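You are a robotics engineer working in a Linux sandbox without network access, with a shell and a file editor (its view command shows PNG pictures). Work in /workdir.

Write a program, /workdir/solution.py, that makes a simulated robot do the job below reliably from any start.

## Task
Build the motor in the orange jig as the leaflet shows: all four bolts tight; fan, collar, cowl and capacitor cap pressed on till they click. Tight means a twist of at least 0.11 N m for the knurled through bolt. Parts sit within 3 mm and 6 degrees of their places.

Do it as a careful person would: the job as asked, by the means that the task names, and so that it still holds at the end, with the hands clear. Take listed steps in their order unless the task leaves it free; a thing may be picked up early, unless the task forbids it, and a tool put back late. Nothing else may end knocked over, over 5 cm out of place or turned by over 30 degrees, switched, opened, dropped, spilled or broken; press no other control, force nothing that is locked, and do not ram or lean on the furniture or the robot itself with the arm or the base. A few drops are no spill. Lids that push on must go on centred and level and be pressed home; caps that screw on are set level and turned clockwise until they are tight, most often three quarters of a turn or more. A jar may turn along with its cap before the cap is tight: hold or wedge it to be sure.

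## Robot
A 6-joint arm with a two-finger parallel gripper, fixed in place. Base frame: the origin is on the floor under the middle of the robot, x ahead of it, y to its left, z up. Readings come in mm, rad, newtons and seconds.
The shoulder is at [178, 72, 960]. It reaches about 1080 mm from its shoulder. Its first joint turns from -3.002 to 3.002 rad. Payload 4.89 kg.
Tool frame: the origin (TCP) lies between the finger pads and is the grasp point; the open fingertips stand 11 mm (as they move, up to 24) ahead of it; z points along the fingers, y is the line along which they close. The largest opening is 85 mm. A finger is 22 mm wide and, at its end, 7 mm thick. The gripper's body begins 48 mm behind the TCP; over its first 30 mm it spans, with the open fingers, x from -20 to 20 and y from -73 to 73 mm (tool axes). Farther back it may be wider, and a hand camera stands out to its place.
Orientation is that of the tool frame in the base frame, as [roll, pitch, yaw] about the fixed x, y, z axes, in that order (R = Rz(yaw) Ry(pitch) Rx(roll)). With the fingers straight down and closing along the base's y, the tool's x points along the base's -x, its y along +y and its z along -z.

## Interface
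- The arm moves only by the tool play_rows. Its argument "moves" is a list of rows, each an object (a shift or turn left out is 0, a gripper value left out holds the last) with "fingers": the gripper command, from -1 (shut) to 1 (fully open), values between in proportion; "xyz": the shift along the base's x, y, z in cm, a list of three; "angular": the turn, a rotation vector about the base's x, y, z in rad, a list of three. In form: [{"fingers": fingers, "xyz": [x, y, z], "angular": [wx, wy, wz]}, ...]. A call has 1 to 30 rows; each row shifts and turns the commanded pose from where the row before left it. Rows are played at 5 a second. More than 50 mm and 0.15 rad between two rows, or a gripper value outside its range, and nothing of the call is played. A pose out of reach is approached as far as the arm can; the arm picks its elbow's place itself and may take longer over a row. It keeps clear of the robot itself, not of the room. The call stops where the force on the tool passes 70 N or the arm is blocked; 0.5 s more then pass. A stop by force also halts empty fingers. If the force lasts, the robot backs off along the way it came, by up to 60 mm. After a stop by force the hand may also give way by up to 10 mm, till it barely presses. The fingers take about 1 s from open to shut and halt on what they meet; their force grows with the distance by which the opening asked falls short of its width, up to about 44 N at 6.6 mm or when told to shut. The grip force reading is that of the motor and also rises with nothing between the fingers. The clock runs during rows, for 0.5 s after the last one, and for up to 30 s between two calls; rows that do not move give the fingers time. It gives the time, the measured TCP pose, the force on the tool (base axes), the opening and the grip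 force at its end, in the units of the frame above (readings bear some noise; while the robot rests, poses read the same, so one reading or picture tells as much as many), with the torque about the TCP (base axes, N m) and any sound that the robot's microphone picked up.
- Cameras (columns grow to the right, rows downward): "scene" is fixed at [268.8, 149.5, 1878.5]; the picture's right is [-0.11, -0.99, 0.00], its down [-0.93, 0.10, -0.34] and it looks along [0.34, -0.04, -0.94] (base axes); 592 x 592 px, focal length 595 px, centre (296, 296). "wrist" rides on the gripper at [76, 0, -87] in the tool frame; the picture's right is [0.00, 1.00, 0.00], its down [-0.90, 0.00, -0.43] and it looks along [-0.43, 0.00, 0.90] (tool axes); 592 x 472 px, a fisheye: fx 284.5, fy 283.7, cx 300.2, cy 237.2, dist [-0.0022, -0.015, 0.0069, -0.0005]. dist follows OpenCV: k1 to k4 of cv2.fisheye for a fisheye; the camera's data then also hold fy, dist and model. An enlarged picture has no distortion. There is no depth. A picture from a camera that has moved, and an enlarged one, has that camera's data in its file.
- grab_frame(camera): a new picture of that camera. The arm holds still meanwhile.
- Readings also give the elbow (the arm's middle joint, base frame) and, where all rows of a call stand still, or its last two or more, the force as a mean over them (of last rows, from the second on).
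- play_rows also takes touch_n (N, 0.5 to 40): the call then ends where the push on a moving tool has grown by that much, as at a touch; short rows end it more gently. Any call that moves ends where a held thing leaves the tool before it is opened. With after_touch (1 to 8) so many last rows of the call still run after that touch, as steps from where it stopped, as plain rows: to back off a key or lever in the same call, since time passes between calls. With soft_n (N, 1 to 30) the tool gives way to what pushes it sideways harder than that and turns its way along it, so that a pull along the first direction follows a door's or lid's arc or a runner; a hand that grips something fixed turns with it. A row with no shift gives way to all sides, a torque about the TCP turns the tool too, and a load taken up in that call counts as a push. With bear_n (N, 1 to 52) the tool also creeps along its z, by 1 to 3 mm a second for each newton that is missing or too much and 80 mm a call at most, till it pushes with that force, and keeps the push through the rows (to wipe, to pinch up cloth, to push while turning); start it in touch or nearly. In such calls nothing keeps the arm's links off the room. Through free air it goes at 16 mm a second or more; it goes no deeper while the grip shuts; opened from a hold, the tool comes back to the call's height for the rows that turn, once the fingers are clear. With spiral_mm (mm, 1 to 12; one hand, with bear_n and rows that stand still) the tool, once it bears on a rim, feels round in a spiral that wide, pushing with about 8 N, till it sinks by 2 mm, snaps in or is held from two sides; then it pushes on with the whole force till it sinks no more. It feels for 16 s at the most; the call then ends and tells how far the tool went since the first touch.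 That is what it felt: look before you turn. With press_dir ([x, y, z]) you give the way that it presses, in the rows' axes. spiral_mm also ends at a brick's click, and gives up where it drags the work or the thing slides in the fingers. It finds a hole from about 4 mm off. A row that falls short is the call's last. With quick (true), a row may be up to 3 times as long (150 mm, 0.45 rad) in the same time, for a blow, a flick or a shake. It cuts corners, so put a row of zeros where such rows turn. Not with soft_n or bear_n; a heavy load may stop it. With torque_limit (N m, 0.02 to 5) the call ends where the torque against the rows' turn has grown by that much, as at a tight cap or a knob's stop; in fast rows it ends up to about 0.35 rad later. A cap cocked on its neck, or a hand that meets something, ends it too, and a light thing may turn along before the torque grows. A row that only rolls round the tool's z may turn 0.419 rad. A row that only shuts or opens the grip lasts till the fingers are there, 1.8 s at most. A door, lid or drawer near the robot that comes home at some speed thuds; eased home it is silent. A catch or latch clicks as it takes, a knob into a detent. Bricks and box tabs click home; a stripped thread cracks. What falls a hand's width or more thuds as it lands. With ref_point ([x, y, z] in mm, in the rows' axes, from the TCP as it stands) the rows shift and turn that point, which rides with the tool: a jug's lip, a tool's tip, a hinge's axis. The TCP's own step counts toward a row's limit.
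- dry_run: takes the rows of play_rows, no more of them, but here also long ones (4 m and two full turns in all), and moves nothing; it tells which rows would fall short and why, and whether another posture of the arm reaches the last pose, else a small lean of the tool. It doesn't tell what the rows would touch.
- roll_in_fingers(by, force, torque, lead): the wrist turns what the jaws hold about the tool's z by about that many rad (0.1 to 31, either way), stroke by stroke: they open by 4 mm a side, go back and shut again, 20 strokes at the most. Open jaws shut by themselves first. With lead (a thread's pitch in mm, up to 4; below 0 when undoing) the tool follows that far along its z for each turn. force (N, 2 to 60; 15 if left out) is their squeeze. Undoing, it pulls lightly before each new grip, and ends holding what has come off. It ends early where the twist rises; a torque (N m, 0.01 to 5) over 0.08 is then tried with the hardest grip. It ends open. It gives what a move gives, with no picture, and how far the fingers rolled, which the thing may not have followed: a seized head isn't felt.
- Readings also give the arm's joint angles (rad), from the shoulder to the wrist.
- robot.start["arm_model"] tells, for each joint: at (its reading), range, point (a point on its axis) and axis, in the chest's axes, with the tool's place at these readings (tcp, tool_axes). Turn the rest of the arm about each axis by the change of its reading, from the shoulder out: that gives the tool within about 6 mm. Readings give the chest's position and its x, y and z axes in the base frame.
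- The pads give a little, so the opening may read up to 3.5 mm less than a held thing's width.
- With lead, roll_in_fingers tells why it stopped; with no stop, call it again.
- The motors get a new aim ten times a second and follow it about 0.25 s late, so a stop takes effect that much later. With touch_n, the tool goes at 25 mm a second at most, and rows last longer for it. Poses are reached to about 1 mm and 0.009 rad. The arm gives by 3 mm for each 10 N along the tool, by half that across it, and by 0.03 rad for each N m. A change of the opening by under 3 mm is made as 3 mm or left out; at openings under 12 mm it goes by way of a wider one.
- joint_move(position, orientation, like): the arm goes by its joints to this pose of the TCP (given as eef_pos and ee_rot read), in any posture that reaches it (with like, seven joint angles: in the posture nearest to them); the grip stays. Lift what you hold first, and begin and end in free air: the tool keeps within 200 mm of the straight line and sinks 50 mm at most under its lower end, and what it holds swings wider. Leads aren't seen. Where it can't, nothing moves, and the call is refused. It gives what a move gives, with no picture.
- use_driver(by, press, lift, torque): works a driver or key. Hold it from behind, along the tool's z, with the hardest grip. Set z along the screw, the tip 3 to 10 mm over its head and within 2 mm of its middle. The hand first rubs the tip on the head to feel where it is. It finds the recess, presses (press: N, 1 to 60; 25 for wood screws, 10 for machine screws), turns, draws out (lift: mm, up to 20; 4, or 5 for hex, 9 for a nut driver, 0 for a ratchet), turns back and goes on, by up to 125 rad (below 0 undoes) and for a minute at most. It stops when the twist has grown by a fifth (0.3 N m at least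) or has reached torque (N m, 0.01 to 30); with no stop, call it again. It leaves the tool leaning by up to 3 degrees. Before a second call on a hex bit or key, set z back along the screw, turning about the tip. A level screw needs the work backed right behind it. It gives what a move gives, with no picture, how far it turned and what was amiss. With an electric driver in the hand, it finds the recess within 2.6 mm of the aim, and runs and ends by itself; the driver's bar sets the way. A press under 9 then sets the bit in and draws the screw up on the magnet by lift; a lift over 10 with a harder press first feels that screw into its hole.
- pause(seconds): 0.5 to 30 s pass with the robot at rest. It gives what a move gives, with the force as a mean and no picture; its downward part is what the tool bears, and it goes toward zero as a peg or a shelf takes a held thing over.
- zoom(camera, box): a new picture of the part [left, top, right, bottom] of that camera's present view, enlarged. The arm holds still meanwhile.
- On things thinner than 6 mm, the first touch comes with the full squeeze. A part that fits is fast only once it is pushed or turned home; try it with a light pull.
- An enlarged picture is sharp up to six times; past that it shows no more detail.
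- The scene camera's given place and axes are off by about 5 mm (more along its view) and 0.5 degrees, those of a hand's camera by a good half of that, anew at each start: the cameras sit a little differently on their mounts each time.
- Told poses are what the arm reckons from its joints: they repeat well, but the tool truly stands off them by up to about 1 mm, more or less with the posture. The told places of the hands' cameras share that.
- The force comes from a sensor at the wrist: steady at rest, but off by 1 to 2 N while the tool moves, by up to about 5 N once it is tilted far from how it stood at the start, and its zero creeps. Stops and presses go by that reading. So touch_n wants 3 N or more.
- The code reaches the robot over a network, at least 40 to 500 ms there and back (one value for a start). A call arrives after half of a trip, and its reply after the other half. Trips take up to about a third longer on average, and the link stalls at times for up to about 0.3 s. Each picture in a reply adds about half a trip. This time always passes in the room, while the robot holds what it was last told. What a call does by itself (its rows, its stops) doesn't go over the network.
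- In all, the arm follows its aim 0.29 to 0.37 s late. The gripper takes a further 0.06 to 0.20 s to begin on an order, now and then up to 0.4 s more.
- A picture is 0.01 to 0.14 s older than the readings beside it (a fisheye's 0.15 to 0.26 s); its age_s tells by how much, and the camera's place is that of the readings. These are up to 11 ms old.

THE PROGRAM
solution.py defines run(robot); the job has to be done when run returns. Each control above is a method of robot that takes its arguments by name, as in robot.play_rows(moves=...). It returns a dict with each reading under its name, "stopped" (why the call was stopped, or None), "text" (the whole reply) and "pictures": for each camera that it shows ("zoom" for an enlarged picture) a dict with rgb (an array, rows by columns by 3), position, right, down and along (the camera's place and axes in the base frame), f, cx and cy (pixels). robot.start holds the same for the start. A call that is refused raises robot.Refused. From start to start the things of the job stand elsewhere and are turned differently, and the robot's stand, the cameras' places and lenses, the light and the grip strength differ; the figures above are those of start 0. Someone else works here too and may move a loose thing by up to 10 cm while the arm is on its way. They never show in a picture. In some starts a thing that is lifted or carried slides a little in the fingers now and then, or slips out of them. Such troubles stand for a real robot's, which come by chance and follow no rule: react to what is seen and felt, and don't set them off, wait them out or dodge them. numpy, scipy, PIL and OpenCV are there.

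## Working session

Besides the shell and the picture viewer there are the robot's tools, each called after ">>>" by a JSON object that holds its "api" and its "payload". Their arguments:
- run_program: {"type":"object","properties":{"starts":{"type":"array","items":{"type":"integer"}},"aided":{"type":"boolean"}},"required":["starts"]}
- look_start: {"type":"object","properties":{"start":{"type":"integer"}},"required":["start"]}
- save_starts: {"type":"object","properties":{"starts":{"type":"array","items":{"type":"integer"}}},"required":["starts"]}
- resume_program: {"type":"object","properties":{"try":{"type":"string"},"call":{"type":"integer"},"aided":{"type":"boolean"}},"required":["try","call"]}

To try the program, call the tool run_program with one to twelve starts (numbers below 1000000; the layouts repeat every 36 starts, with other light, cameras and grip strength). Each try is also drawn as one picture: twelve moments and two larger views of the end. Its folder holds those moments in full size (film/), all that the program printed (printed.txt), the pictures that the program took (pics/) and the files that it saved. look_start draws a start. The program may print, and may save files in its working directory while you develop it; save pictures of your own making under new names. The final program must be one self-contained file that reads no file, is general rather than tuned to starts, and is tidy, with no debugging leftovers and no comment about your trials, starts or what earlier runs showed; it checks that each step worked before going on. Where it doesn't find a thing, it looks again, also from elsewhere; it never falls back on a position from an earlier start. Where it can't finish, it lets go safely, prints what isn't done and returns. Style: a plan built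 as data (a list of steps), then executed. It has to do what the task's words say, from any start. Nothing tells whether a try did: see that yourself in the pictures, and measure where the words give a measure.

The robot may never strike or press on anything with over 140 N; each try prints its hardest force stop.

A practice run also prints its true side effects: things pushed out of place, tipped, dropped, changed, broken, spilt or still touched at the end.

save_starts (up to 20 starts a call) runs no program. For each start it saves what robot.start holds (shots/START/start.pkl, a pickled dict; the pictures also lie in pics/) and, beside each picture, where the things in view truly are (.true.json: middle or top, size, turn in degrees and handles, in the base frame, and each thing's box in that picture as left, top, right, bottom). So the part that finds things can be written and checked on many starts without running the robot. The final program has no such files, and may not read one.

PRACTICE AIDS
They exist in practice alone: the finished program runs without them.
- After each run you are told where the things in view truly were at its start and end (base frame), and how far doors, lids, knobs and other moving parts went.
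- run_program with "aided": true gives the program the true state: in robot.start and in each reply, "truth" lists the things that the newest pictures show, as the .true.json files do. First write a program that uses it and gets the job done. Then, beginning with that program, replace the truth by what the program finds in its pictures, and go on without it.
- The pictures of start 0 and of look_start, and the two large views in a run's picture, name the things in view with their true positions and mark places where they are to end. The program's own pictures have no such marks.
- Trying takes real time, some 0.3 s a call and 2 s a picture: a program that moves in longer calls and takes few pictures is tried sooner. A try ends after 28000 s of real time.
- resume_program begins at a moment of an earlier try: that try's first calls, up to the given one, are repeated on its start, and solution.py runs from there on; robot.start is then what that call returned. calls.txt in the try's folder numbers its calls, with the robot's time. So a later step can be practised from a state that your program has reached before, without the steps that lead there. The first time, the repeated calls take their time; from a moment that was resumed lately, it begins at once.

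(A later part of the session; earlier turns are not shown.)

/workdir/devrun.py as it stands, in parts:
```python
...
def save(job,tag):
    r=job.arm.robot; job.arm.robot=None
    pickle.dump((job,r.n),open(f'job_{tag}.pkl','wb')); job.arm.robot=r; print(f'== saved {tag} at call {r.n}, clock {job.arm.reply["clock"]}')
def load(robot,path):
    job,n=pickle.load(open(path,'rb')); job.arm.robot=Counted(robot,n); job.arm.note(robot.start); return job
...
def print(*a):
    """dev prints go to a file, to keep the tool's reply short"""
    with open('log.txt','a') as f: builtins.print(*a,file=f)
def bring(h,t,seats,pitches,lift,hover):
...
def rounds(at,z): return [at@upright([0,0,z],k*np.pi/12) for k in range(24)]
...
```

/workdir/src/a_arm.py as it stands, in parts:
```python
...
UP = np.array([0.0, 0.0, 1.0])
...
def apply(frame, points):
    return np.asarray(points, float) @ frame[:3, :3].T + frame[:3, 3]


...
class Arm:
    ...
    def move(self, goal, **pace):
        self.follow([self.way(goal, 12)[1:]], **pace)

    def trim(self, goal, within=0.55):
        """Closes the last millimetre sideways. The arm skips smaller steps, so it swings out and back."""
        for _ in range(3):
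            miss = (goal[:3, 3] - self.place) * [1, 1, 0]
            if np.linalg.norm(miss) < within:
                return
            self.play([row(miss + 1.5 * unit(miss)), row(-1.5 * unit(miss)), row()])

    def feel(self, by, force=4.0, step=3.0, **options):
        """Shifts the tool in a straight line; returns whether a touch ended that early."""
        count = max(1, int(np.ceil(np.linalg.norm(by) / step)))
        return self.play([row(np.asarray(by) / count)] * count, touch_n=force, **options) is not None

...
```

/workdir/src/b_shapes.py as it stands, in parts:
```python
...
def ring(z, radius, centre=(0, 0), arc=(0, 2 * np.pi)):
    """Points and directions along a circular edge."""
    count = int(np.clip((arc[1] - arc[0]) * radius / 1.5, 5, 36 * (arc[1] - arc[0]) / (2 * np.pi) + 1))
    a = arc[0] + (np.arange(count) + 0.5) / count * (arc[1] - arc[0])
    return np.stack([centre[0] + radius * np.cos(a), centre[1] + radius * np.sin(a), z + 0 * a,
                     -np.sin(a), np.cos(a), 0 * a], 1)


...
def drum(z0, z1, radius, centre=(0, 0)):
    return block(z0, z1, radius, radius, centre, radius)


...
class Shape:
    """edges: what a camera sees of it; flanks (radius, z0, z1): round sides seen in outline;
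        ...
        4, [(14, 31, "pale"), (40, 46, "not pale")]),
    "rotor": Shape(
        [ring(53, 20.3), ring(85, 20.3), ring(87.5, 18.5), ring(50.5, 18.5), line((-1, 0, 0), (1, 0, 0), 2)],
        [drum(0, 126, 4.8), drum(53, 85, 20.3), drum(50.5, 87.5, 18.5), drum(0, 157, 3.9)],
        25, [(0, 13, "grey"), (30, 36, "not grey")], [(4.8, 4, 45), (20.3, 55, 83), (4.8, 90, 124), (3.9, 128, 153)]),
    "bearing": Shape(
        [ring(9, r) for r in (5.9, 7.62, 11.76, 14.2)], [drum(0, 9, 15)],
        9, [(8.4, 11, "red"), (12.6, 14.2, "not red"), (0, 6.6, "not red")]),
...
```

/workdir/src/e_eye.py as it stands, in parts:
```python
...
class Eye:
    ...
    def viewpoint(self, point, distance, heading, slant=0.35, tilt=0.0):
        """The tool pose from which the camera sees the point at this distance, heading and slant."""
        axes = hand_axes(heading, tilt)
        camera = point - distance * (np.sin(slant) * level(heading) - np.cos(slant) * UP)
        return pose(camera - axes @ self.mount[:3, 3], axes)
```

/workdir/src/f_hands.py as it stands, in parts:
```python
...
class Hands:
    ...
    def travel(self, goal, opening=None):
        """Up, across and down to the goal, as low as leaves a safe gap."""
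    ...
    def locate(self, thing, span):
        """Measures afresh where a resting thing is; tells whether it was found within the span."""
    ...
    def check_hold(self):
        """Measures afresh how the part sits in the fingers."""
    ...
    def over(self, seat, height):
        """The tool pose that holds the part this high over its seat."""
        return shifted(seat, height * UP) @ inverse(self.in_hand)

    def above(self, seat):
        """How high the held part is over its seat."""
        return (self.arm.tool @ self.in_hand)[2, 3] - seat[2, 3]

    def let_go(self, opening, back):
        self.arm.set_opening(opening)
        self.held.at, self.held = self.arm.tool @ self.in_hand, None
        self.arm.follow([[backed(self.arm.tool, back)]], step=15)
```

```bash
cd /workdir && cat src/c_vision.py src/d_bench.py src/e_eye.py
```

```text
from b_shapes import *  # dev

# ---------------------------------------------------------------- pictures


def ramp(value, low, high):
    return np.clip((value - low) / (high - low), 0, 1)


def sample(image, pixels):
    """The image's values between pixels; zero outside it."""
    flat = pixels.reshape(-1, 2).astype(np.float32)
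    grid = np.pad(flat, ((0, -len(flat) % 512), (0, 0))).reshape(-1, 512, 2)
    values = cv2.remap(image, grid, None, cv2.INTER_LINEAR).reshape(grid.size // 2, -1)[:len(flat)]
    return values.reshape(pixels.shape[:-1] + image.shape[2:])


def told_pose(picture):
    u, _, vt = np.linalg.svd(np.array([picture["right"], picture["down"], picture["along"]]).T)
    return pose(picture["position"], u @ vt)


class View:
    """A pinhole picture from a camera at this pose. `screens` are (pose, solids) of things in the way."""

    def __init__(self, picture, camera, screens=()):
        self.camera, self.screens = camera, list(screens)
        self.f, self.centre = picture["f"], np.array([picture["cx"], picture["cy"]]) - 0.5
        self.rgb = picture["rgb"]
        self.tones = np.sqrt(self.rgb.astype(np.float32) / 255 + 0.02)
        self.smooth = cv2.GaussianBlur(self.tones, (0, 0), 0.8)
        self.cache = {}

    @property
    def eye(self):
        return self.camera[:3, 3]

    def pixels(self, points):
        seen = (points - self.eye) @ self.camera[:3, :3]
        return seen[..., :2] / np.maximum(seen[..., 2:], 1.0) * self.f + self.centre

    def on_level(self, pixels, z):
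        rays = np.concatenate([(pixels - self.centre) / self.f, np.ones(pixels.shape[:-1] + (1,))], -1)
        rays = rays @ self.camera[:3, :3].T
        return self.eye + rays * ((z - self.eye[2]) / np.minimum(rays[..., 2], -0.05))[..., None]

    def grain(self, point):
        """The size of a pixel at this point."""
        return max((point - self.eye) @ self.camera[:3, 2], 1.0) / self.f

    def shows(self, points, border=3):
        pixels = self.pixels(points)
        seen = ((pixels > border) & (pixels < np.array(self.rgb.shape[1::-1]) - 1 - border)).all(-1)
        for frame, solids in self.screens:
            local = inverse(frame)
            seen &= ~hidden(solids, apply(local, points), apply(local, self.eye))
        return seen

    def directions(self, blur):
        """Per pixel, the doubled direction of the edge there, of length up to 1."""
        if blur not in self.cache:
            image = cv2.GaussianBlur(self.tones, (0, 0), blur)
            gx, gy = (cv2.Sobel(image, cv2.CV_32F, *d) * (blur + 0.5) / 8 for d in ((1, 0), (0, 1)))
            xx, yy, xy = (gx * gx).sum(2), (gy * gy).sum(2), (gx * gy).sum(2)
            power = xx + yy + 1e-9
            weight = 1 / (power + 0.035 * np.sqrt(power))
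            self.cache[blur] = np.dstack([(xx - yy) * weight, 2 * xy * weight])
        return self.cache[blur]

    def colour(self, name):
        """How far each pixel has this colour, judged against the brown of the table."""
        if "grey" not in self.cache:
            log = np.log(self.rgb.astype(np.float32) + 8)
            tone = np.dstack([log.mean(2), log[..., 0] - log[..., 1], log[..., 1] - log[..., 2]])
            some = tone[::6, ::6].reshape(-1, 3)
            brown = some[(some[:, 1] > 0.1) & (some[:, 1] < 0.48) & (some[:, 2] > 0.08) & (some[:, 2] < 0.42)]
            light, red, yellow = np.moveaxis(tone - np.median(brown if len(brown) > 100 else some, 0), 2, 0)
            teal = ramp(red, -0.36, -0.5)
            grey = ramp(red, -0.08, -0.16) * ramp(yellow, 0.04, -0.04) * (1 - teal)
            dark = ramp(light, -0.25, -0.65)
            self.cache.update(
                grey=grey, teal=teal, dark=dark, pale=grey * ramp(light, 0.0, 0.2),
                black=np.maximum(grey * ramp(light, 0.3, 0.05), ramp(light, -0.5, -0.8)),
                red=ramp(red, 0.15, 0.35) * ramp(yellow, 0.16, 0.04),
                orange=ramp(red, 0.1, 0.22) * ramp(yellow, 0.06, 0.16),
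                wood=ramp(yellow, 0.04, 0.1) * ramp(red, 0.16, 0.08) * ramp(light, -0.1, 0.1),
                brass=ramp(yellow, 0.08, 0.25) * ramp(red, 0.3, 0.18))
        return 1 - self.cache[name[4:]] if name.startswith("not ") else self.cache[name]

    def edges_of(self, shape, at):
        """The shape's edge points that this picture shows, with their directions (base frame)."""
        edges = shape.outline(apply(inverse(at), self.eye))
        points, along = apply(at, edges[:, :3]), edges[:, 3:] @ at[:3, :3].T
        seen = self.shows(points)
        return points[seen], along[seen], seen.mean() if len(seen) else 0.0

    def across(self, points, along):
        step = unit(self.pixels(points + 0.05 * along) - self.pixels(points))
        return np.stack([step[..., 1], -step[..., 0]], -1)

    def match(self, points, along, shifts, blur):
        """How well these edges agree with the picture, for each shift."""
        nx, ny = self.across(points, along).T
        found = sample(self.directions(blur), self.pixels(points + shifts[:, None]))
        return (found[..., 0] * (nx * nx - ny * ny) + found[..., 1] * 2 * nx * ny).mean(1)

    def nearest_edges(self, points, along, reach):
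        """Where the picture has an edge within so many pixels across each point, and whether it is a clear one."""
        start, normal = self.pixels(points), self.across(points, along)
        steps = np.arange(-reach - 1, reach + 1.01, 0.5)
        profile = sample(self.smooth, start[:, None] + steps[:, None] * normal[:, None])
        slope, steps = np.linalg.norm(profile[:, 2:] - profile[:, :-2], axis=-1), steps[1:-1]
        peak = (slope[:, 1:-1] >= slope[:, :-2]) & (slope[:, 1:-1] >= slope[:, 2:])
        best = (peak * np.sqrt(slope[:, 1:-1]) * np.exp(-(steps[1:-1] / reach) ** 2)).argmax(1) + 1
        k = np.arange(len(best))
        before, top, after = slope[k, best - 1], slope[k, best], slope[k, best + 1]
        offset = steps[best] + np.clip(0.25 * (before - after) / np.minimum(before - 2 * top + after, -1e-6), -0.5, 0.5)
        return start + offset[:, None] * normal, normal, peak[k, best - 1] & (top > 0.008)


def grid(span, step, axes=np.eye(3)[:2]):
    """Shifts along these axes, up to the span on each."""
    marks = [np.arange(-np.ceil(s / step), np.ceil(s / step) + 1) * step for s in np.broadcast_to(span, len(axes))]
    return np.stack(np.meshgrid(*marks), -1).reshape(-1, len(axes)) @ axes


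def search(view, shape, guesses, span, axes=np.eye(3)[:2]):
    """The best of these poses, shifted by up to the span so that the shape's edges match the picture."""
    grain = view.grain(apply(guesses[0], [0, 0, shape.height / 2]))
    blur = float(np.clip(np.round(np.max(span) / grain / 5) / 2, 1, 4))
    best, result = -1.0, guesses[0]
    for guess in guesses:
        points, along, _ = view.edges_of(shape, guess)
        if len(points) > 8:
            shifts = grid(span, 1.2 * blur * grain, axes)
            scores = view.match(points, along, shifts, blur)
            if scores.max() > best:
                best, result = scores.max(), shifted(guess, shifts[scores.argmax()])
    return search(view, shape, [result], 3 * blur * grain / 2, axes) if blur > 1.5 else result


def nudged(start, change, pivot=np.zeros(3), axes=np.eye(3)):
    """The pose shifted by change[:3] and turned by change[3:] about the pivot, both along these axes."""
    spin = turn(axes @ change[3:])
    return pose(pivot + axes @ change[:3] + spin @ (start[:3, 3] - pivot), spin @ start[:3, :3])


LYING = (5, 5, 0.3, 0.002, 0.002, 0.2)


def fit(views, shape, start, spread=LYING, axes=np.eye(3), reaches=(4, 3, 2)):
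    """Draws the shape's edges onto those in the pictures. `spread` tells how far the start may be off (shifts
    and turns along the axes). Returns the pose and the share of the edges that were found where they should be."""
    spread, change = np.array(spread, float), np.zeros(6)
    pivot, at, share = apply(start, [0, 0, shape.edges[:, 2].mean()]), start, 0.0
    for reach in reaches:
        found, count, shown = [], 0, 0.0
        for view in views:
            points, along, part = view.edges_of(shape, at)
            if len(points) > 8:
                pixels, normal, clear = view.nearest_edges(points, along, reach)
                found.append((view, apply(inverse(at), points[clear]), pixels[clear], normal[clear]))
                count, shown = count + len(points), max(shown, part)
        if sum(len(item[1]) for item in found) < 8:
            return start, 0.0

        def misses(change):
            trial = nudged(start, change, pivot, axes)
            return np.concatenate([((v.pixels(apply(trial, p)) - u) * n).sum(1) for v, p, u, n in found])

        change = settle(misses, change, spread, 0.2 * reach, 120 * len(found))
        at = nudged(start, change, pivot, axes)
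        share = (np.abs(misses(change)) < 0.8).sum() / count * min(1.0, shown / 0.5)
    return at, share


def settle(misses, change, spread, tolerance, trust):
    """Least squares that pay little heed to misses beyond the tolerance."""
    steps = np.diag(np.tile([1e-2] * 3 + [1e-4] * 3, len(change) // 6))
    for _ in range(4):
        miss = misses(change)
        slopes = np.stack([(misses(change + step) - miss) / step.sum() for step in steps], 1)
        weight = trust / len(miss) / (1 + (miss / tolerance) ** 2)
        change = change - np.linalg.solve(slopes.T @ (weight[:, None] * slopes) + np.diag(spread ** -2),
                                          slopes.T @ (weight * miss) + change / spread ** 2)
    return change


def calibrate(views, shape, start):
    """The error of the camera's mount, and the shape's pose, from several views of a thing that stands still."""
    spread, change = np.array([4, 4, 6, 0.01, 0.01, 0.01, 20, 20, 20, 0.001, 0.001, 0.1]), np.zeros(12)
    guesses, believed = [], [view.camera for view in views]
    for view in views:
        depths = [shifted(start, step * unit(view.eye - start[:3, 3])) for step in range(-15, 16, 3)]
        guesses.append(fit([view], shape, search(view, shape, depths, 8), (5, 5, 5, 0.005, 0.005, 0.05))[0])
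    for reach in (2, 3, 2):
        found = []
        for view, guess in zip(views, guesses):
            points, along, _ = view.edges_of(shape, guess)
            pixels, normal, clear = view.nearest_edges(points, along, reach)
            found.append((view, apply(inverse(guess), points[clear]), pixels[clear], normal[clear]))

        def misses(change):
            at = nudged(start, change[6:], start[:3, 3])
            for view, camera in zip(views, believed):
                view.camera = camera @ nudged(np.eye(4), change[:6])
            return np.concatenate([((v.pixels(apply(at, p)) - u) * n).sum(1) for v, p, u, n in found])

        for tolerance in (10, 2, 0.7):
            change = settle(misses, change, spread, tolerance, 30 * len(views))
        share = (np.abs(misses(change)) < 1).mean()
        guesses = [nudged(start, change[6:], start[:3, 3])] * len(views)
    return nudged(np.eye(4), change[:6]), guesses[0], share
from c_vision import *  # dev

# ---------------------------------------------------------------- the bench and the room on it


class Thing:
    def __init__(self, kind, at, loose=True):
        self.kind, self.at, self.loose = kind, at, loose

    @property
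    def shape(self):
        return SHAPES[self.kind]

    @property
    def middle(self):
        return apply(self.at, [0, 0, self.shape.height / 2])

    @property
    def lying(self):
        return lean_of(self.at) > 0.8


def hand_balls(opening, tip):
    """Balls (x, y, z, radius in the tool frame) that cover the gripper and its camera."""
    half = opening / 2
    outline = np.array([(13, -49, 18), (half, tip - 38, 18), (half, tip - 37, 11), (half, tip, 11), (half + 7, tip, 11),
                        (half + 14, tip - 6, 11), (half + 14, tip - 28, 11), (half + 31, tip - 42, 14),
                        (half + 31, tip - 56, 14), (63 + opening / 10, -63 - opening / 4, 14)])
    finger = np.vstack([np.linspace(a, b, int(np.linalg.norm((b - a)[:2]) / 5) + 1, endpoint=False)
                        for a, b in zip(outline, outline[1:])])
    balls = [(across * wide, side * y, z, 0) for y, z, wide in finger for side in (-1, 1) for across in (-1, 0, 1)]
    balls += [(0, y, z, 20) for y in (-36, -18, 0, 18, 36) for z in (-69, -90)]
    balls += [(x, y, -98, 16) for x in (-36, 58, 83) for y in (-24, -8, 8, 24)]
    return np.array(balls + [(0, 0, z, 42) for z in range(-125, -230, -25)] + [(0, 0, -WRIST_BACK, 70)], float)


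def finger_solids(opening):
    """What hides things from the hand's camera (tool frame)."""
    tip = tip_ahead(opening)
    return [solid for side in (-1, 1) for solid in (
        block(tip - 38, tip + 0.5, 12, 4.5, (0, side * (opening / 2 + 3.5))),
        block(tip - 45, tip - 3, 12, 8, (0, side * (opening / 2 + 8))),
        block(tip - 60, tip - 35, 15, 16, (0, side * (opening / 2 + 16))))]


def carried(balls, frames):
    """These balls at each of the frames."""
    frames = np.asarray(frames)
    centres = balls[:, :3] @ np.swapaxes(frames[:, :3, :3], 1, 2) + frames[:, None, :3, 3]
    return np.concatenate([centres, np.broadcast_to(balls[:, 3:], centres.shape[:2] + (1,))], -1)


class Bench:
    """What is known to stand on the table."""

    def __init__(self, table):
        self.table, self.things = table, []

    def add(self, kind, at, loose=True):
        self.things.append(Thing(kind, at, loose))
        return self.things[-1]

    def one(self, kind):
        return next(thing for thing in self.things if thing.kind == kind)

    def others(self, *left_out):
        return [thing for thing in self.things if thing not in left_out]

    def screens(self, *left_out):
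        return [(thing.at, thing.shape.solids) for thing in self.others(*left_out)]

    @staticmethod
    def room(balls, things, enough):
        """For each set of balls, the least gap to these things."""
        gaps = np.full(balls.shape[:-1], float(enough))
        for thing in things:
            local, radii = apply(inverse(thing.at), balls[..., :3]), balls[..., 3]
            near = ((np.hypot(local[..., 0], local[..., 1]) < thing.shape.radius + radii + enough)
                    & (local[..., 2] < thing.shape.height + radii + enough))
            if near.any():
                gaps[near] = np.minimum(gaps[near], distance_to(thing.shape.solids, local[near]) - radii[near])
        return gaps.min(-1)

    def headroom(self, balls):
        return (balls[..., 2] - balls[..., 3]).min(-1) - self.table


# ---------------------------------------------------------------- grasps

# Over a part's end: the width gripped, and how high above its foot the fingertips come.
END_GRIPS = {"front shield": (40, 9.8), "bearing": (30, 3), "stator": (84, 35), "rotor": (7.8, 133),
             "sleeve": (16, 8), "washer": (24, -2.5), "rear shield": (40, 10), "bolt": (14.8, 82),
             "fan": (20, 12.5), "collar": (17, 2), "cowl": (36, 40), "capacitor": (25, 36), "cap": (27, 3)}
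# Across a part that lies: the width, the place along its axis, and how far the fingers pass the axis.
SIDE_GRIPS = {"rotor": [(40.6, 70, 14), (9.6, 104, 9), (9.6, 34, 9)], "capacitor": [(25, 38, 10.5)],
              "bolt": [(14.8, 87, 5.5)], "sleeve": [(16, 11, 6)]}


class Grasp:
    """A way to hold a part: `hand` is the tool's pose in the part's frame."""

    def __init__(self, azimuth, pitch, width, height, beyond=None):
        axes, tip = hand_axes(0, pitch), tip_ahead(width)
        corners = np.array([[-11, 0, tip], [11, 0, tip]]) @ axes.T
        if beyond is None:
            crossing = axes @ [7 * np.clip(pitch / 0.5, -1, 1), 0, tip]
            place = [-crossing[0], 0, height - corners[:, 2].min()]
        else:
            side = np.sign(pitch)
            crossing = axes @ [-11 * side * np.clip(2 - abs(pitch) / (np.pi / 4), -1, 1), 0, tip]
            place = [side * (beyond - (side * corners[:, 0]).max()), 0, height - crossing[2]]
        self.hand = upright([0, 0, 0], azimuth) @ pose(place, axes)
        self.width, self.pitch = width, pitch
        self.opening = min(width + 9, FULL_OPENING)

    @property
    def balls(self):
        return hand_balls(self.opening, tip_ahead(self.width))


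def backed(tool, by):
    """The tool drawn back along its own axis."""
    return shifted(tool, -by * tool[:3, 2])


def tilt_of(tool):
    return np.arccos(np.clip(-tool[2, 2], -1, 1))
from d_bench import *  # dev

# ---------------------------------------------------------------- the hand's camera


class Eye:
    """Takes enlarged pictures with the wrist camera."""

    def __init__(self, arm):
        self.arm = arm
        picture = arm.robot.start["pictures"]["wrist"]
        self.mount = inverse(arm.tool) @ told_pose(picture)
        self.f, self.centre = picture["f"], np.array([picture["cx"], picture["cy"]])
        self.size = np.array(picture["rgb"].shape[1::-1])

    def look(self, point, radius, screens=()):
        """A picture of what lies within the radius of this point."""
        camera = self.arm.tool @ self.mount
        x, y, z = apply(inverse(camera), point)
        middle = self.centre + self.f * np.arctan2(np.hypot(x, y), z) * unit(np.array([x, y]))
        half = np.clip(self.f * np.arctan(radius / np.linalg.norm([x, y, z])), 50, self.size[1] / 2 - 1)
        middle = np.clip(middle, half, self.size - half)
        reply = self.arm.robot.zoom(camera="wrist", box=[int(v) for v in (*(middle - half), *(middle + half))])
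        fingers = (self.arm.tool, finger_solids(self.arm.opening))
        return View(reply["pictures"]["zoom"], camera, [fingers, *screens])

    def viewpoint(self, point, distance, heading, slant=0.35, tilt=0.0):
        """The tool pose from which the camera sees the point at this distance, heading and slant."""
        axes = hand_axes(heading, tilt)
        camera = point - distance * (np.sin(slant) * level(heading) - np.cos(slant) * UP)
        return pose(camera - axes @ self.mount[:3, 3], axes)
```

```bash
cd /workdir && cat src/f_hands.py dev.py devrun.py x2.py solution.py show.sh mont.py
```

```text
from e_eye import *  # dev

# ---------------------------------------------------------------- handling


class Lost(Trouble):
    """A part is not where it was believed to be."""


class Hands:
    """Finds, takes, carries and sets down the things on the bench."""

    def __init__(self, robot):
        self.arm = Arm(robot)
        self.eye = Eye(self.arm)
        self.bench = None
        self.held, self.in_hand = None, None

    # -- moving

    def within_reach(self, tool):
        inward = -unit((tool[:3, 3] - self.arm.shoulder) * [1, 1, 0])
        return next((near for near in (shifted(tool, d * inward) for d in range(0, 300, 4)) if self.arm.reaches(near)), tool)

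    def travel(self, goal, opening=None):
        """Up, across and down to the goal, as low as leaves a safe gap."""
        arm = self.arm
        widest = max(arm.opening, opening or 0)
        balls = hand_balls(widest, tip_ahead(min(arm.opening, opening or FULL_OPENING)))
        if self.held:
            hull = apply(self.in_hand, self.held.shape.hull())
            balls = np.vstack([balls, np.c_[hull, np.zeros(len(hull))]])
        way = arm.way(goal, max(12, int(np.linalg.norm(goal[:3, 3] - arm.place) / 20)))
        best, route = -np.inf, None
        for height in max(arm.place[2], goal[2, 3]) + np.arange(0, 330, 20):
            across = [self.within_reach(shifted(step, (height - step[2, 3]) * UP)) for step in way]
            swept = carried(balls, across)
            gap = min(self.bench.room(swept, self.bench.others(self.held), 20).min(), self.bench.headroom(swept).min())
            if gap > best + 1:
                best, route = gap, across
            if gap >= 20:
                break
        if best < 5:
            raise Trouble("there is no free way for the arm")
        arm.follow([route[:1], route[1:], [goal]], opening=opening)

    # -- looking

    def look_at(self, thing, margin):
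        reach = max(thing.shape.radius, thing.shape.height / 2)
        return self.eye.look(thing.middle, reach + margin, self.bench.screens(thing, self.held))

    def locate(self, thing, span):
        """Measures afresh where a resting thing is; tells whether it was found within the span."""
        view, shape = self.look_at(thing, span + 6), thing.shape
        if thing.lying:
            spread, axes = (1.5, 5, 5, 0.1, 0.05, 1e-4), thing.at[:3, :3]
        else:
            spread, axes = (5, 5, 0.4, 0.002, 0.002, 0.1 if shape.period else 1e-4), np.eye(3)
        at, share = fit([view], shape, search(view, shape, [thing.at], span), spread, axes)
        self.seen("locate", view, thing, at, share)  # dev
        if share > 0.45:
            thing.at = at
        return share > 0.45

    def check_hold(self):
        """Measures afresh how the part sits in the fingers."""
        thing, tool = self.held, self.arm.tool
        thing.at = tool @ self.in_hand
        view = self.look_at(thing, 10)
        guess = search(view, thing.shape, [thing.at], 3, tool[:3, [0, 1]].T)
        at, share = fit([view], thing.shape, guess, (2, 2, 0.7, 0.01, 0.03, 0.03), tool[:3, :3])
        self.seen("hold", view, thing, at, share)  # dev
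        if share > 0.4:
            thing.at, self.in_hand = at, inverse(tool) @ at

    # -- choosing a grasp

    def grasps(self, thing, pitch):
        if thing.kind == "stator":
            azimuths = [0, np.pi]
        else:
            azimuths = np.arange(24) * np.pi / 12
        if thing.lying:
            return [Grasp(a, pitch, *grip) for grip in SIDE_GRIPS.get(thing.kind, ()) for a in azimuths] if abs(pitch) > 0.5 else []
        return [Grasp(a, pitch, *END_GRIPS[thing.kind]) for a in azimuths] if abs(pitch) < 0.8 else []

    def merit(self, thing, grasp, places, others):
        """How good the grasp is with the part at each of these places; below zero if it won't do."""
        merits = np.full(len(places), -1.0)
        tools = [at @ grasp.hand for at in places]
        usable = [k for k, tool in enumerate(tools) if tilt_of(tool) < 1.2 and self.arm.reaches(shifted(tool, 15 * UP))]
        for k in usable:
            balls = carried(grasp.balls, [backed(tools[k], back) for back in (0, 15, 40)])
            gap = self.bench.room(balls, others, 7).min()
            if gap > 0.7 and self.bench.headroom(balls).min() > 1.2:
                merits[k] = gap + 6 - 3 * tilt_of(tools[k]) - 0.6 * abs(self.arm.roll(tools[k]))
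        return merits

    def choose_grasp(self, thing, seats, pitches):
        """The best grasp that leaves room both where the part is and at one of the seats."""
        others, best = self.bench.others(thing), (0, None, None)
        for pitch in pitches:
            options = [(self.merit(thing, grasp, [thing.at], others)[0], grasp) for grasp in self.grasps(thing, pitch)]
            for here, grasp in sorted(options, key=lambda option: -option[0])[:8]:
                if here > 0:
                    there = self.merit(thing, grasp, seats, others)
                    if there.max() > 0 and here + there.max() > best[0]:
                        best = here + there.max(), grasp, seats[there.argmax()]
            if best[0] > 17:
                break
        return best[1:]

    # -- taking and putting

    def standoff(self, thing, grasp, tool):
        """How far back along its axis the tool is clear of the part."""
        top = apply(thing.at, thing.shape.hull())[:, 2].max()
        lowest = carried(grasp.balls, [tool])[0, :, 2].min()
        return (top - lowest + 8) / -tool[2, 2]

    def take(self, thing, grasp, lift):
        arm = self.arm
        back = self.standoff(thing, grasp, thing.at @ grasp.hand)
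        self.travel(self.within_reach(backed(thing.at @ grasp.hand, back + 45)), grasp.opening)
        if not self.locate(thing, 12):
            raise Lost(f"the {thing.kind} has moved")
        arm.move(backed(thing.at @ grasp.hand, back), step=25)
        if not self.locate(thing, 3):
            raise Lost(f"the {thing.kind} has moved")
        tool = thing.at @ grasp.hand
        snug = grasp.opening - grasp.width < 3
        for aside in (0, 0.6, -0.6, 0, 1.2, -1.2) if snug else (0,):
            start = shifted(backed(tool, back), aside * tool[:3, 1])
            arm.trim(start, 0.35 if snug else 0.8)
            if not arm.feel((tool[2, 3] - arm.place[2]) / tool[2, 2] * tool[:3, 2], 7, 5):
                break
            arm.move(start, step=10)
        else:
            raise Lost(f"the fingers met something at the {thing.kind}")
        arm.set_opening(0)
        if abs(arm.opening - grasp.width + 1) > 3.5:
            arm.set_opening(grasp.opening)
            arm.shift(-back * tool[:3, 2])
            raise Lost(f"the fingers missed the {thing.kind}")
        self.held, self.in_hand = thing, shifted(inverse(arm.tool) @ thing.at, 0)
        arm.follow([[self.within_reach(shifted(arm.tool, lift * UP))]], step=15)
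        self.check_hold()

    def over(self, seat, height):
        """The tool pose that holds the part this high over its seat."""
        return shifted(seat, height * UP) @ inverse(self.in_hand)

    def above(self, seat):
        """How high the held part is over its seat."""
        return (self.arm.tool @ self.in_hand)[2, 3] - seat[2, 3]

    def let_go(self, opening, back):
        self.arm.set_opening(opening)
        self.held.at, self.held = self.arm.tool @ self.in_hand, None
        self.arm.follow([[backed(self.arm.tool, back)]], step=15)
import sys,pickle,glob,time; sys.path.insert(0,'/workdir/src'); sys.path.insert(0,'/workdir')
from f_hands import *
from mont import mont
np.set_printoptions(suppress=True,precision=2,linewidth=200)
NAMES={'ball bearing':'bearing','red fibre washer':'washer','brass spacer sleeve':'sleeve','black fan collar':'collar','white run capacitor':'capacitor','white cooling fan':'fan','front end shield':'front shield','rear end shield':'rear shield','teal fan cowl':'cowl','motor rotor':'rotor','teal motor stator':'stator','knurled through bolt':'bolt','black capacitor cap':'cap'}
def true_pose(t):
    n=NAMES[t['name']]; y=np.radians(t['yaw']); c=np.array(t['centre'],float)
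    if n=='rotor': return None
    T=upright([c[0],c[1],t['foot_top_z'][0]],y)
    return T@pose([-11.5,0,0]) if n=='stator' else T
def draw(view,shape,at,im=None,col=(0,255,0)):
    if im is None: im=view.rgb[:,:,::-1].copy()
    p,a,_=view.edges_of(shape,at)
    for u in view.pixels(p): cv2.circle(im,(int(u[0]*16),int(u[1]*16)),16,col,-1,cv2.LINE_AA,4)
    return im
"""dev harness: counts calls, keeps overlays, pickles the job between steps"""
import os,pickle,time,sys
from dev import *
class Counted:
    def __init__(self,robot,n=0): self.r=robot; self.n=n; self.start=robot.start; self.verbose=False
    def __getattr__(self,name):
        f=getattr(self.r,name)
        if not callable(f) or isinstance(f,type): return f
        def call(**k):
            self.n+=1; out=f(**k)
            if self.verbose and name not in('zoom','grab_frame'): print('   #%d %s %s'%(self.n,name,{a:b for a,b in k.items() if a!='moves'}),np.round(out['eef_pos'],1),'F',out['wrist_force'],'w',out['width'],'|',(out['stopped'] or '')[:60])
            return out
        return call
def save(job,tag):
    r=job.arm.robot; job.arm.robot=None
    pickle.dump((job,r.n),open(f'job_{tag}.pkl','wb')); job.arm.robot=r; print(f'== saved {tag} at call {r.n}, clock {job.arm.reply["clock"]}')
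def load(robot,path):
    job,n=pickle.load(open(path,'rb')); job.arm.robot=Counted(robot,n); job.arm.note(robot.start); return job
def overlay(name,view,*pairs):
    im=view.rgb[:,:,::-1].copy()
    for (sh,at),c in zip(pairs,[(0,255,0),(255,0,255),(0,255,255)]*3): draw(view,sh,at,im,c)
    cv2.imwrite(f'o_{name}.jpg',im,[1,88])
def seen(self,what,view,thing,at,share):
    n=self.arm.robot.n; d=inverse(self.arm.tool)@at
    print(f'   #{n} {what} {thing.kind}: moved',at[:3,3]-thing.at[:3,3],np.degrees(turn_vector(at[:3,:3]@thing.at[:3,:3].T)),'share %.2f'%share,'in tool',d[:3,3],'z %.1f'%(at[2,3]-self.bench.table))
    overlay(f'{n:03d}_{what}_{thing.kind.replace(" ","_")}',view,(thing.shape,at))
Hands.seen=seen

import builtins
_log=None
def print(*a):
    """dev prints go to a file, to keep the tool's reply short"""
    with open('log.txt','a') as f: builtins.print(*a,file=f)
def bring(h,t,seats,pitches,lift,hover):
    a=h.arm
    for k in range(3):
        g,seat=h.choose_grasp(t,seats,pitches); print(t.kind,'grasp',g and (g.pitch,g.width,round(heading_of(t.at@g.hand),2),round(heading_of(seat@g.hand),2)))
        try:
            h.take(t,g,lift); home=shifted(t.at,-lift*UP); w=a.opening
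            h.travel(h.over(seat,hover))
            if abs(a.opening-w)>2.5: raise Trouble('width')
            h.check_hold(); return g,seat
        except Trouble as x:
            print('TROUBLE',x); h.held=None; a.set_opening(g.opening); t.at=home
    raise Trouble('gave up')
def rounds(at,z): return [at@upright([0,0,z],k*np.pi/12) for k in range(24)]
def check(h,t,seat):
    t.at=seat.copy(); h.locate(t,3); print('SEAT',t.kind,t.at[:3,3]-seat[:3,3]); t.loose=False
import sys; sys.path.insert(0,'/workdir')
from devrun import *
def run(robot):
    robot=Counted(robot); h=Hands(robot); a=h.arm; e=h.eye
    J=upright([620.4,68.9,740]); h.bench=b=Bench(740); b.add('jig',J,False)
    for t in robot.start['truth']:
        T=true_pose(t)
        if T is not None: b.add(NAMES[t['name']],T,'bolt' not in t['name'])
    b.add('cap',upright([630.7,-61.3,740])); b.add('rack',upright([710.4,-92.9,740],-QUARTER),False); b.add('stand',upright([521.9,-301,740],np.radians(15)),False)
    ry=np.radians(-98); b.add('rotor',pose(np.array([881.3,-272.8,760.3])-78.7*level(ry),turn(ry*UP)@turn([0,np.pi/2,0])))
    b.add('leaflet',upright([850,140,740]),False)
    V=[]
    for hd,slant,tilt in [(0,.3,0),(1.5,.3,0),(-1.5,.3,0),(0,.75,.45),(0,-.15,-.45),(0,-.05,0),(1,.7,.4)]:
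        P=apply(J,[0,0,20]); h.travel(e.viewpoint(P,260,hd,slant,tilt)); V.append(e.look(P,100))
    fix,J,q=calibrate(V,SHAPES['jig'],J); e.mount=e.mount@fix; print(e.mount[:3,3],J[:3,3],q)
    dz=J[2,3]-740; b.table=J[2,3]
    for t in b.things: t.at=shifted(t.at,dz*UP)
    b.one('jig').at=J
    save(h,'cal'); robot.verbose=True
    t=b.one('front shield'); seats=[J@upright([0,0,34],k*QUARTER) for k in range(4)]
    g,seat=h.choose_grasp(t,seats,[0,.25,.5]); h.take(t,g,25)
    h.travel(h.over(seat,25)); h.check_hold(); a.move(h.over(seat,10),step=10); a.trim(h.over(seat,10))
    print('touch',a.feel(-13*UP,6,2),h.above(seat))
    h.let_go(g.opening,50); h.locate(t,3); print('seat',t.at[:3,3]-seat[:3,3]); t.loose=False
    save(h,'front')
    t=min((x for x in b.things if x.kind=='bearing'),key=lambda x:x.at[0,3]); seats=[b.one('front shield').at@upright([0,0,13+2.5],k*np.pi/12) for k in range(24)]
    b.one('front shield').shape.solids[1,6]=18
    g,seat=h.choose_grasp(t,[shifted(s,UP) for s in seats],[0,.25,.5]); h.take(t,g,25); seat=shifted(seat,-3.5*UP)
    h.travel(h.over(seat,25)); h.check_hold(); a.move(h.over(seat,9),step=10); a.trim(h.over(seat,9))
    print('touch',a.feel(-10*UP,5,2),h.above(seat))
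    h.let_go(g.opening,50); t.at=seat.copy(); h.locate(t,3); print('seat',t.at[:3,3]-seat[:3,3]); t.loose=False
    save(h,'bearing')
    t=b.one('stator'); seats=[b.one('front shield').at@upright([0,0,8],k*QUARTER) for k in range(4)]; seats=[max(seats,key=lambda s:-s[1,0])]
    g,seat=h.choose_grasp(t,seats,[0,.25,.5]); h.take(t,g,25)
    h.travel(h.over(seat,35)); h.check_hold(); a.move(h.over(seat,17),step=10); a.trim(h.over(seat,17))
    print('touch',a.feel(-20*UP,8,2),h.above(seat))
    h.let_go(g.opening,60); h.locate(t,3); print('seat',t.at[:3,3]-seat[:3,3]); t.loose=False
    save(h,'stator')
    t=b.one('rotor'); rack=b.one('rack'); h.travel(e.viewpoint(apply(rack.at,[0,0,52]),200,0)); h.locate(rack,4)
    seats=[rack.at@upright([0,0,8],k*np.pi/12) for k in range(24)]; rack.shape.solids[0,6]=52
    g,seat=h.choose_grasp(t,seats,[-.785,.785,-.6,.6,-.95,.95]); print(g and (g.pitch,g.width,(seat@g.hand)[:3,2])); h.take(t,g,25)
    h.travel(h.over(seat,70)); h.check_hold(); a.move(h.over(seat,48),step=10); a.trim(h.over(seat,48))
    save(h,'rotorin')
    print('touch',a.feel(-58*UP,7,3),h.above(seat))
    h.let_go(g.opening,60); h.locate(t,3); print('seat',t.at[:3,3]-seat[:3,3])
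    save(h,'rotor')
import sys; sys.path.insert(0,'/workdir')
from devrun import *
def run(robot):
    h=load(robot,'/workdir/runs/015_start0/job_bearing.pkl'); a=h.arm; e=h.eye; b=h.bench; a.robot.verbose=True
    t=b.one('stator'); seats=[b.one('front shield').at@upright([0,0,8],k*QUARTER) for k in range(4)]; seats=[max(seats,key=lambda s:-s[1,0])]
    g,seat=bring(h,t,seats,[0],25,35)
    a.move(h.over(seat,17),step=10); a.trim(h.over(seat,17))
    print('touch',a.feel(-20*UP,8,2),h.above(seat))
    h.let_go(g.opening,60); check(h,t,seat)
    save(h,'stator')
    t=b.one('rotor'); rack=b.one('rack'); h.travel(e.viewpoint(apply(rack.at,[0,0,52]),200,0)); h.locate(rack,4)
    g,seat=bring(h,t,rounds(rack.at,8),[-.785,.785,-.6,.6,-.95,.95],25,70)
    a.move(h.over(seat,48),step=10); a.trim(h.over(seat,48))
    save(h,'rotorin')
    print('touch',a.feel(-58*UP,7,3),h.above(seat))
    h.let_go(g.opening,60); h.locate(t,3); print('seat',t.at[:3,3]-seat[:3,3])
    save(h,'rotor')
#!/bin/bash
# show.sh [pattern] : printed output of the newest run
d=$(ls -d /workdir/runs/* | tail -1); echo $d; cut -c1-170 $d/log.txt | grep -E "${1:-.}"
import sys, cv2, numpy as np
def mont(files,out,cols=2,scale=1.0,label=True):
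    ims=[cv2.imread(f) if isinstance(f,str) else f for f in files]
    ims=[cv2.resize(i,None,fx=scale,fy=scale,interpolation=cv2.INTER_AREA if scale<1 else cv2.INTER_CUBIC) for i in ims]
    h=max(i.shape[0] for i in ims);w=max(i.shape[1] for i in ims)
    rows=(len(ims)+cols-1)//cols
    M=np.zeros((rows*h,cols*w,3),np.uint8)
    for k,i in enumerate(ims):
        M[k//cols*h:k//cols*h+i.shape[0],k%cols*w:k%cols*w+i.shape[1]]=i
        if label and isinstance(files[k],str): cv2.putText(M,files[k][-22:],(k%cols*w+3,k//cols*h+12),0,0.4,(0,255,255),1)
    cv2.imwrite(out,M)
if __name__=='__main__':
    mont(sys.argv[4:],sys.argv[1],int(sys.argv[2]),float(sys.argv[3]))
```

View /workdir/start0/pics/000_scene.png

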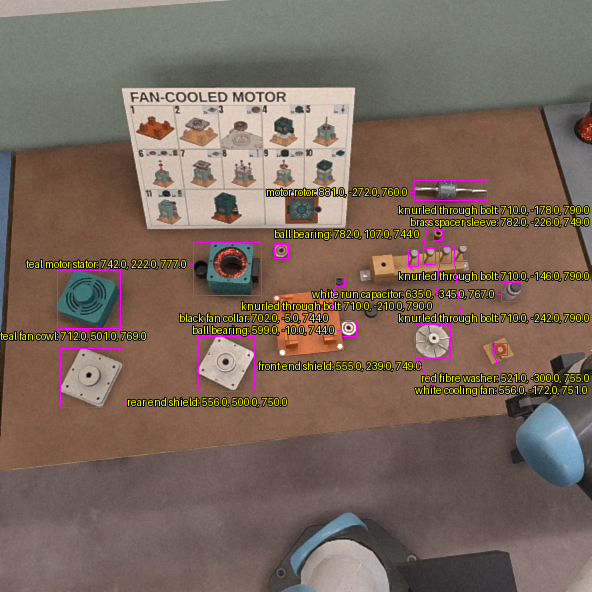

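```bash
cd /workdir && python3 - <<'E'
import re
s=open('src/b_shapes.py').read()
a=s.index('    "rotor": Shape(');b=s.index('    "bearing": Shape(')
s=s[:a]+'''    "rotor": Shape(
        [ring(z, r) for z, r in ((0, 3), (2.5, 4.75), (50.5, 18.3), (53, 20.4), (85.5, 20.4), (88, 18.3),
                                 (124.5, 4.75), (155.5, 3.85), (158, 2.2))],
        [drum(2.5, 124.5, 4.75), drum(53, 85.5, 20.4), drum(50.5, 88, 18.3), drum(2.5, 155.5, 3.85), drum(0, 158, 2.2)],
        25, [(0, 13, "grey"), (30, 36, "not grey")], [(4.75, 4, 45), (20.4, 55, 83), (4.75, 90, 123), (3.85, 128, 154)]),
'''+s[b:]
open('src/b_shapes.py','w').write(s)
E
cat > solution.py <<'E'
import sys; sys.path.insert(0,'/workdir')
from devrun import *
def run(robot):
    h=load(robot,'/workdir/runs/017_start0/job_stator.pkl'); a=h.arm; e=h.eye; b=h.bench; a.robot.verbose=True
    SIDE_GRIPS['rotor']=SIDE_GRIPS['rotor'][:1]
    t=b.one('rotor'); rack=b.one('rack'); h.travel(e.viewpoint(apply(rack.at,[0,0,52]),200,0)); h.locate(rack,4)
    g,seat=bring(h,t,rounds(rack.at,8),[.785,.6,.95],25,70)
    a.move(h.over(seat,48),step=10); h.check_hold(); a.trim(h.over(seat,48))
    save(h,'rotorin')
    print('touch',a.feel(-58*UP,7,3),h.above(seat))
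    h.let_go(g.opening,60); h.locate(t,3); print('seat',t.at[:3,3]-seat[:3,3])
    save(h,'rotor')
E
```

```text
(no output)
```

>>> {"api": "resume_program", "payload": {"try": "017_start0", "call": 63, "aided": true}}

```text
start 0: the program ran to its end; ended at 133 s after 18 calls; force stops 0; side effects: none; picture: runs/018_start0/film.png
truly, at the start (base frame, mm): front end shield middle [555.0, 239.0, 749.0], turned -123.0 degrees; ball bearing middle [782.0, 107.0, 744.0], turned 163.0 degrees; teal motor stator middle [742.0, 222.0, 777.0], turned 80.0 degrees; motor rotor middle [881.0, -272.0, 760.0], turned -8.0 degrees; brass spacer sleeve middle [782.0, -226.0, 749.0], turned -174.0 degrees; ball bearing middle [599.0, -10.0, 744.0], turned 15.0 degrees; red fibre washer middle [521.0, -300.0, 755.0], turned -75.0 degrees; rear end shield middle [556.0, 500.0, 750.0], turned -27.0 degrees; white run capacitor middle [635.0, -345.0, 767.0], turned -75.0 degrees; knurled through bolt middle [710.0, -146.0, 790.0], turned -90.0 degrees; knurled through bolt middle [710.0, -178.0, 790.0], turned -90.0 degrees; knurled through bolt middle [710.0, -210.0, 790.0], turned -90.0 degrees; knurled through bolt middle [710.0, -242.0, 790.0], turned -90.0 degrees; white cooling fan middle [556.0, -172.0, 751.0], turned 92.0 degrees; black fan collar middle [702.0, -5.0, 744.0], turned 35.0 degrees; teal fan cowl middle [712.0, 501.0, 769.0], turned -25.0 degrees
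truly, at the end (base frame, mm): front end shield middle [620.0, 70.0, 783.0], turned 180.0 degrees; ball bearing middle [782.0, 107.0, 744.0], turned 163.0 degrees; teal motor stator middle [620.0, 59.0, 819.0], turned -90.0 degrees; motor rotor middle [710.0, -92.0, 823.0], turned 83.0 degrees; brass spacer sleeve middle [782.0, -226.0, 749.0], turned -174.0 degrees; ball bearing middle [620.0, 70.0, 791.0], turned 105.0 degrees; red fibre washer middle [521.0, -300.0, 755.0], turned -75.0 degrees; rear end shield middle [556.0, 500.0, 750.0], turned -27.0 degrees; white run capacitor middle [635.0, -345.0, 767.0], turned -75.0 degrees; knurled through bolt middle [710.0, -146.0, 790.0], turned -90.0 degrees; knurled through bolt middle [710.0, -178.0, 790.0], turned -90.0 degrees; knurled through bolt middle [710.0, -210.0, 790.0], turned -90.0 degrees; knurled through bolt middle [710.0, -242.0, 790.0], turned -90.0 degrees; white cooling fan middle [556.0, -172.0, 751.0], turned 92.0 degrees; black fan collar middle [702.0, -5.0, 744.0], turned 35.0 degrees; teal fan cowl middle [712.0, 501.0, 769.0], turned -25.0 degrees
```

```bash
cd /workdir && ./show.sh && ls runs/018_start0 && python3 mont.py /tmp/m.png 3 0.6 runs/018_start0/o_*.jpg
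```

```text
/workdir/runs/018_start0
   #64 play_rows {} [715.4 -93.5 896. ] F [-0.6, 0.5, 0.6] w 85.3 | 
   #65 locate rack: moved [-0.73  1.36  0.06] [-0.   -0.01  0.04] share 0.98 in tool [  5.42   2.05 155.64] z 0.1
rotor grasp (0.95, 40.6, np.float64(-1.71), np.float64(-0.26))
   #66 play_rows {} [ 851.3 -316.2  849.3] F [-0.8, -0.9, 0.6] w 49.1 | 
   #67 locate rotor: moved [-0.08  1.59 -0.68] [ 0.16 -0.02 -0.29] share 0.65 in tool [ 52.71  23.78 146.37] z 19.6
   #68 play_rows {} [ 877.3 -296.8  810.9] F [-0.5, -0.1, 0.3] w 49.1 | 
   #69 locate rotor: moved [ 0.35  0.26 -0.48] [ 0.16 -0.02 -0.07] share 0.67 in tool [ 54.96   0.45 103.1 ] z 19.1
   #70 play_rows {'touch_n': 7} [ 880.9 -267.   770. ] F [0.0, -0.8, 0.2] w 49.1 | 
   #71 play_rows {} [ 881.1 -267.1  770.1] F [-0.3, -1.4, 0.1] w 40.5 | 
   #72 play_rows {} [ 881.1 -267.6  794.7] F [0.5, -0.6, -4.8] w 40.5 | 
   #73 hold rotor: moved [-0.87 -0.04  0.23] [ 0.81 -0.19  0.12] share 0.44 in tool [54.56 -0.02 52.21] z 44.0
   #74 play_rows {} [698.7 -88.2 893.7] F [-4.1, -0.4, -2.2] w 40.5 | 
   #75 hold rotor: moved [ 0.45 -0.34 -0.29] [-0.25  0.15  0.16] share 0.44 in tool [54.5  -0.22 52.81] z 78.5
   #76 play_rows {} [697.6 -88.5 871.1] F [-2.4, -0.2, -2.7] w 40.5 | 
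   #77 hold rotor: moved [-0.72  0.27  0.25] [ 0.27  0.68 -0.05] share 0.53 in tool [54.73 -0.14 52.04] z 56.2
== saved rotorin at call 77, clock 125.7
   #78 play_rows {'touch_n': 7} [698.2 -88.8 838.4] F [-0.7, 0.3, -3.7] w 40.5 | stopped in row 14: the force on the tool changed by as much 
touch True 15.456869211989215
   #79 play_rows {} [697.5 -87.8 839. ] F [-3.3, 0.4, 0.8] w 50.0 | 
   #80 play_rows {} [649.6 -75.2 872.5] F [-3.0, -0.2, 0.8] w 50.0 | 
   #81 locate rotor: moved [ 3.6  -1.93 -0.36] [ 0.03 -0.01 -0.  ] share 0.19 in tool [ 52.34  -1.29 115.31] z 23.8
seat [-0.55  1.03 16.06]
== saved rotor at call 81, clock 132.4
calls.txt
film
film.png
job_rotor.pkl
job_rotorin.pkl
log.txt
o_065_locate_rack.jpg
o_067_locate_rotor.jpg
o_069_locate_rotor.jpg
o_073_hold_rotor.jpg
o_075_hold_rotor.jpg
o_077_hold_rotor.jpg
o_081_locate_rotor.jpg
pics
printed.txt
solution.py
```

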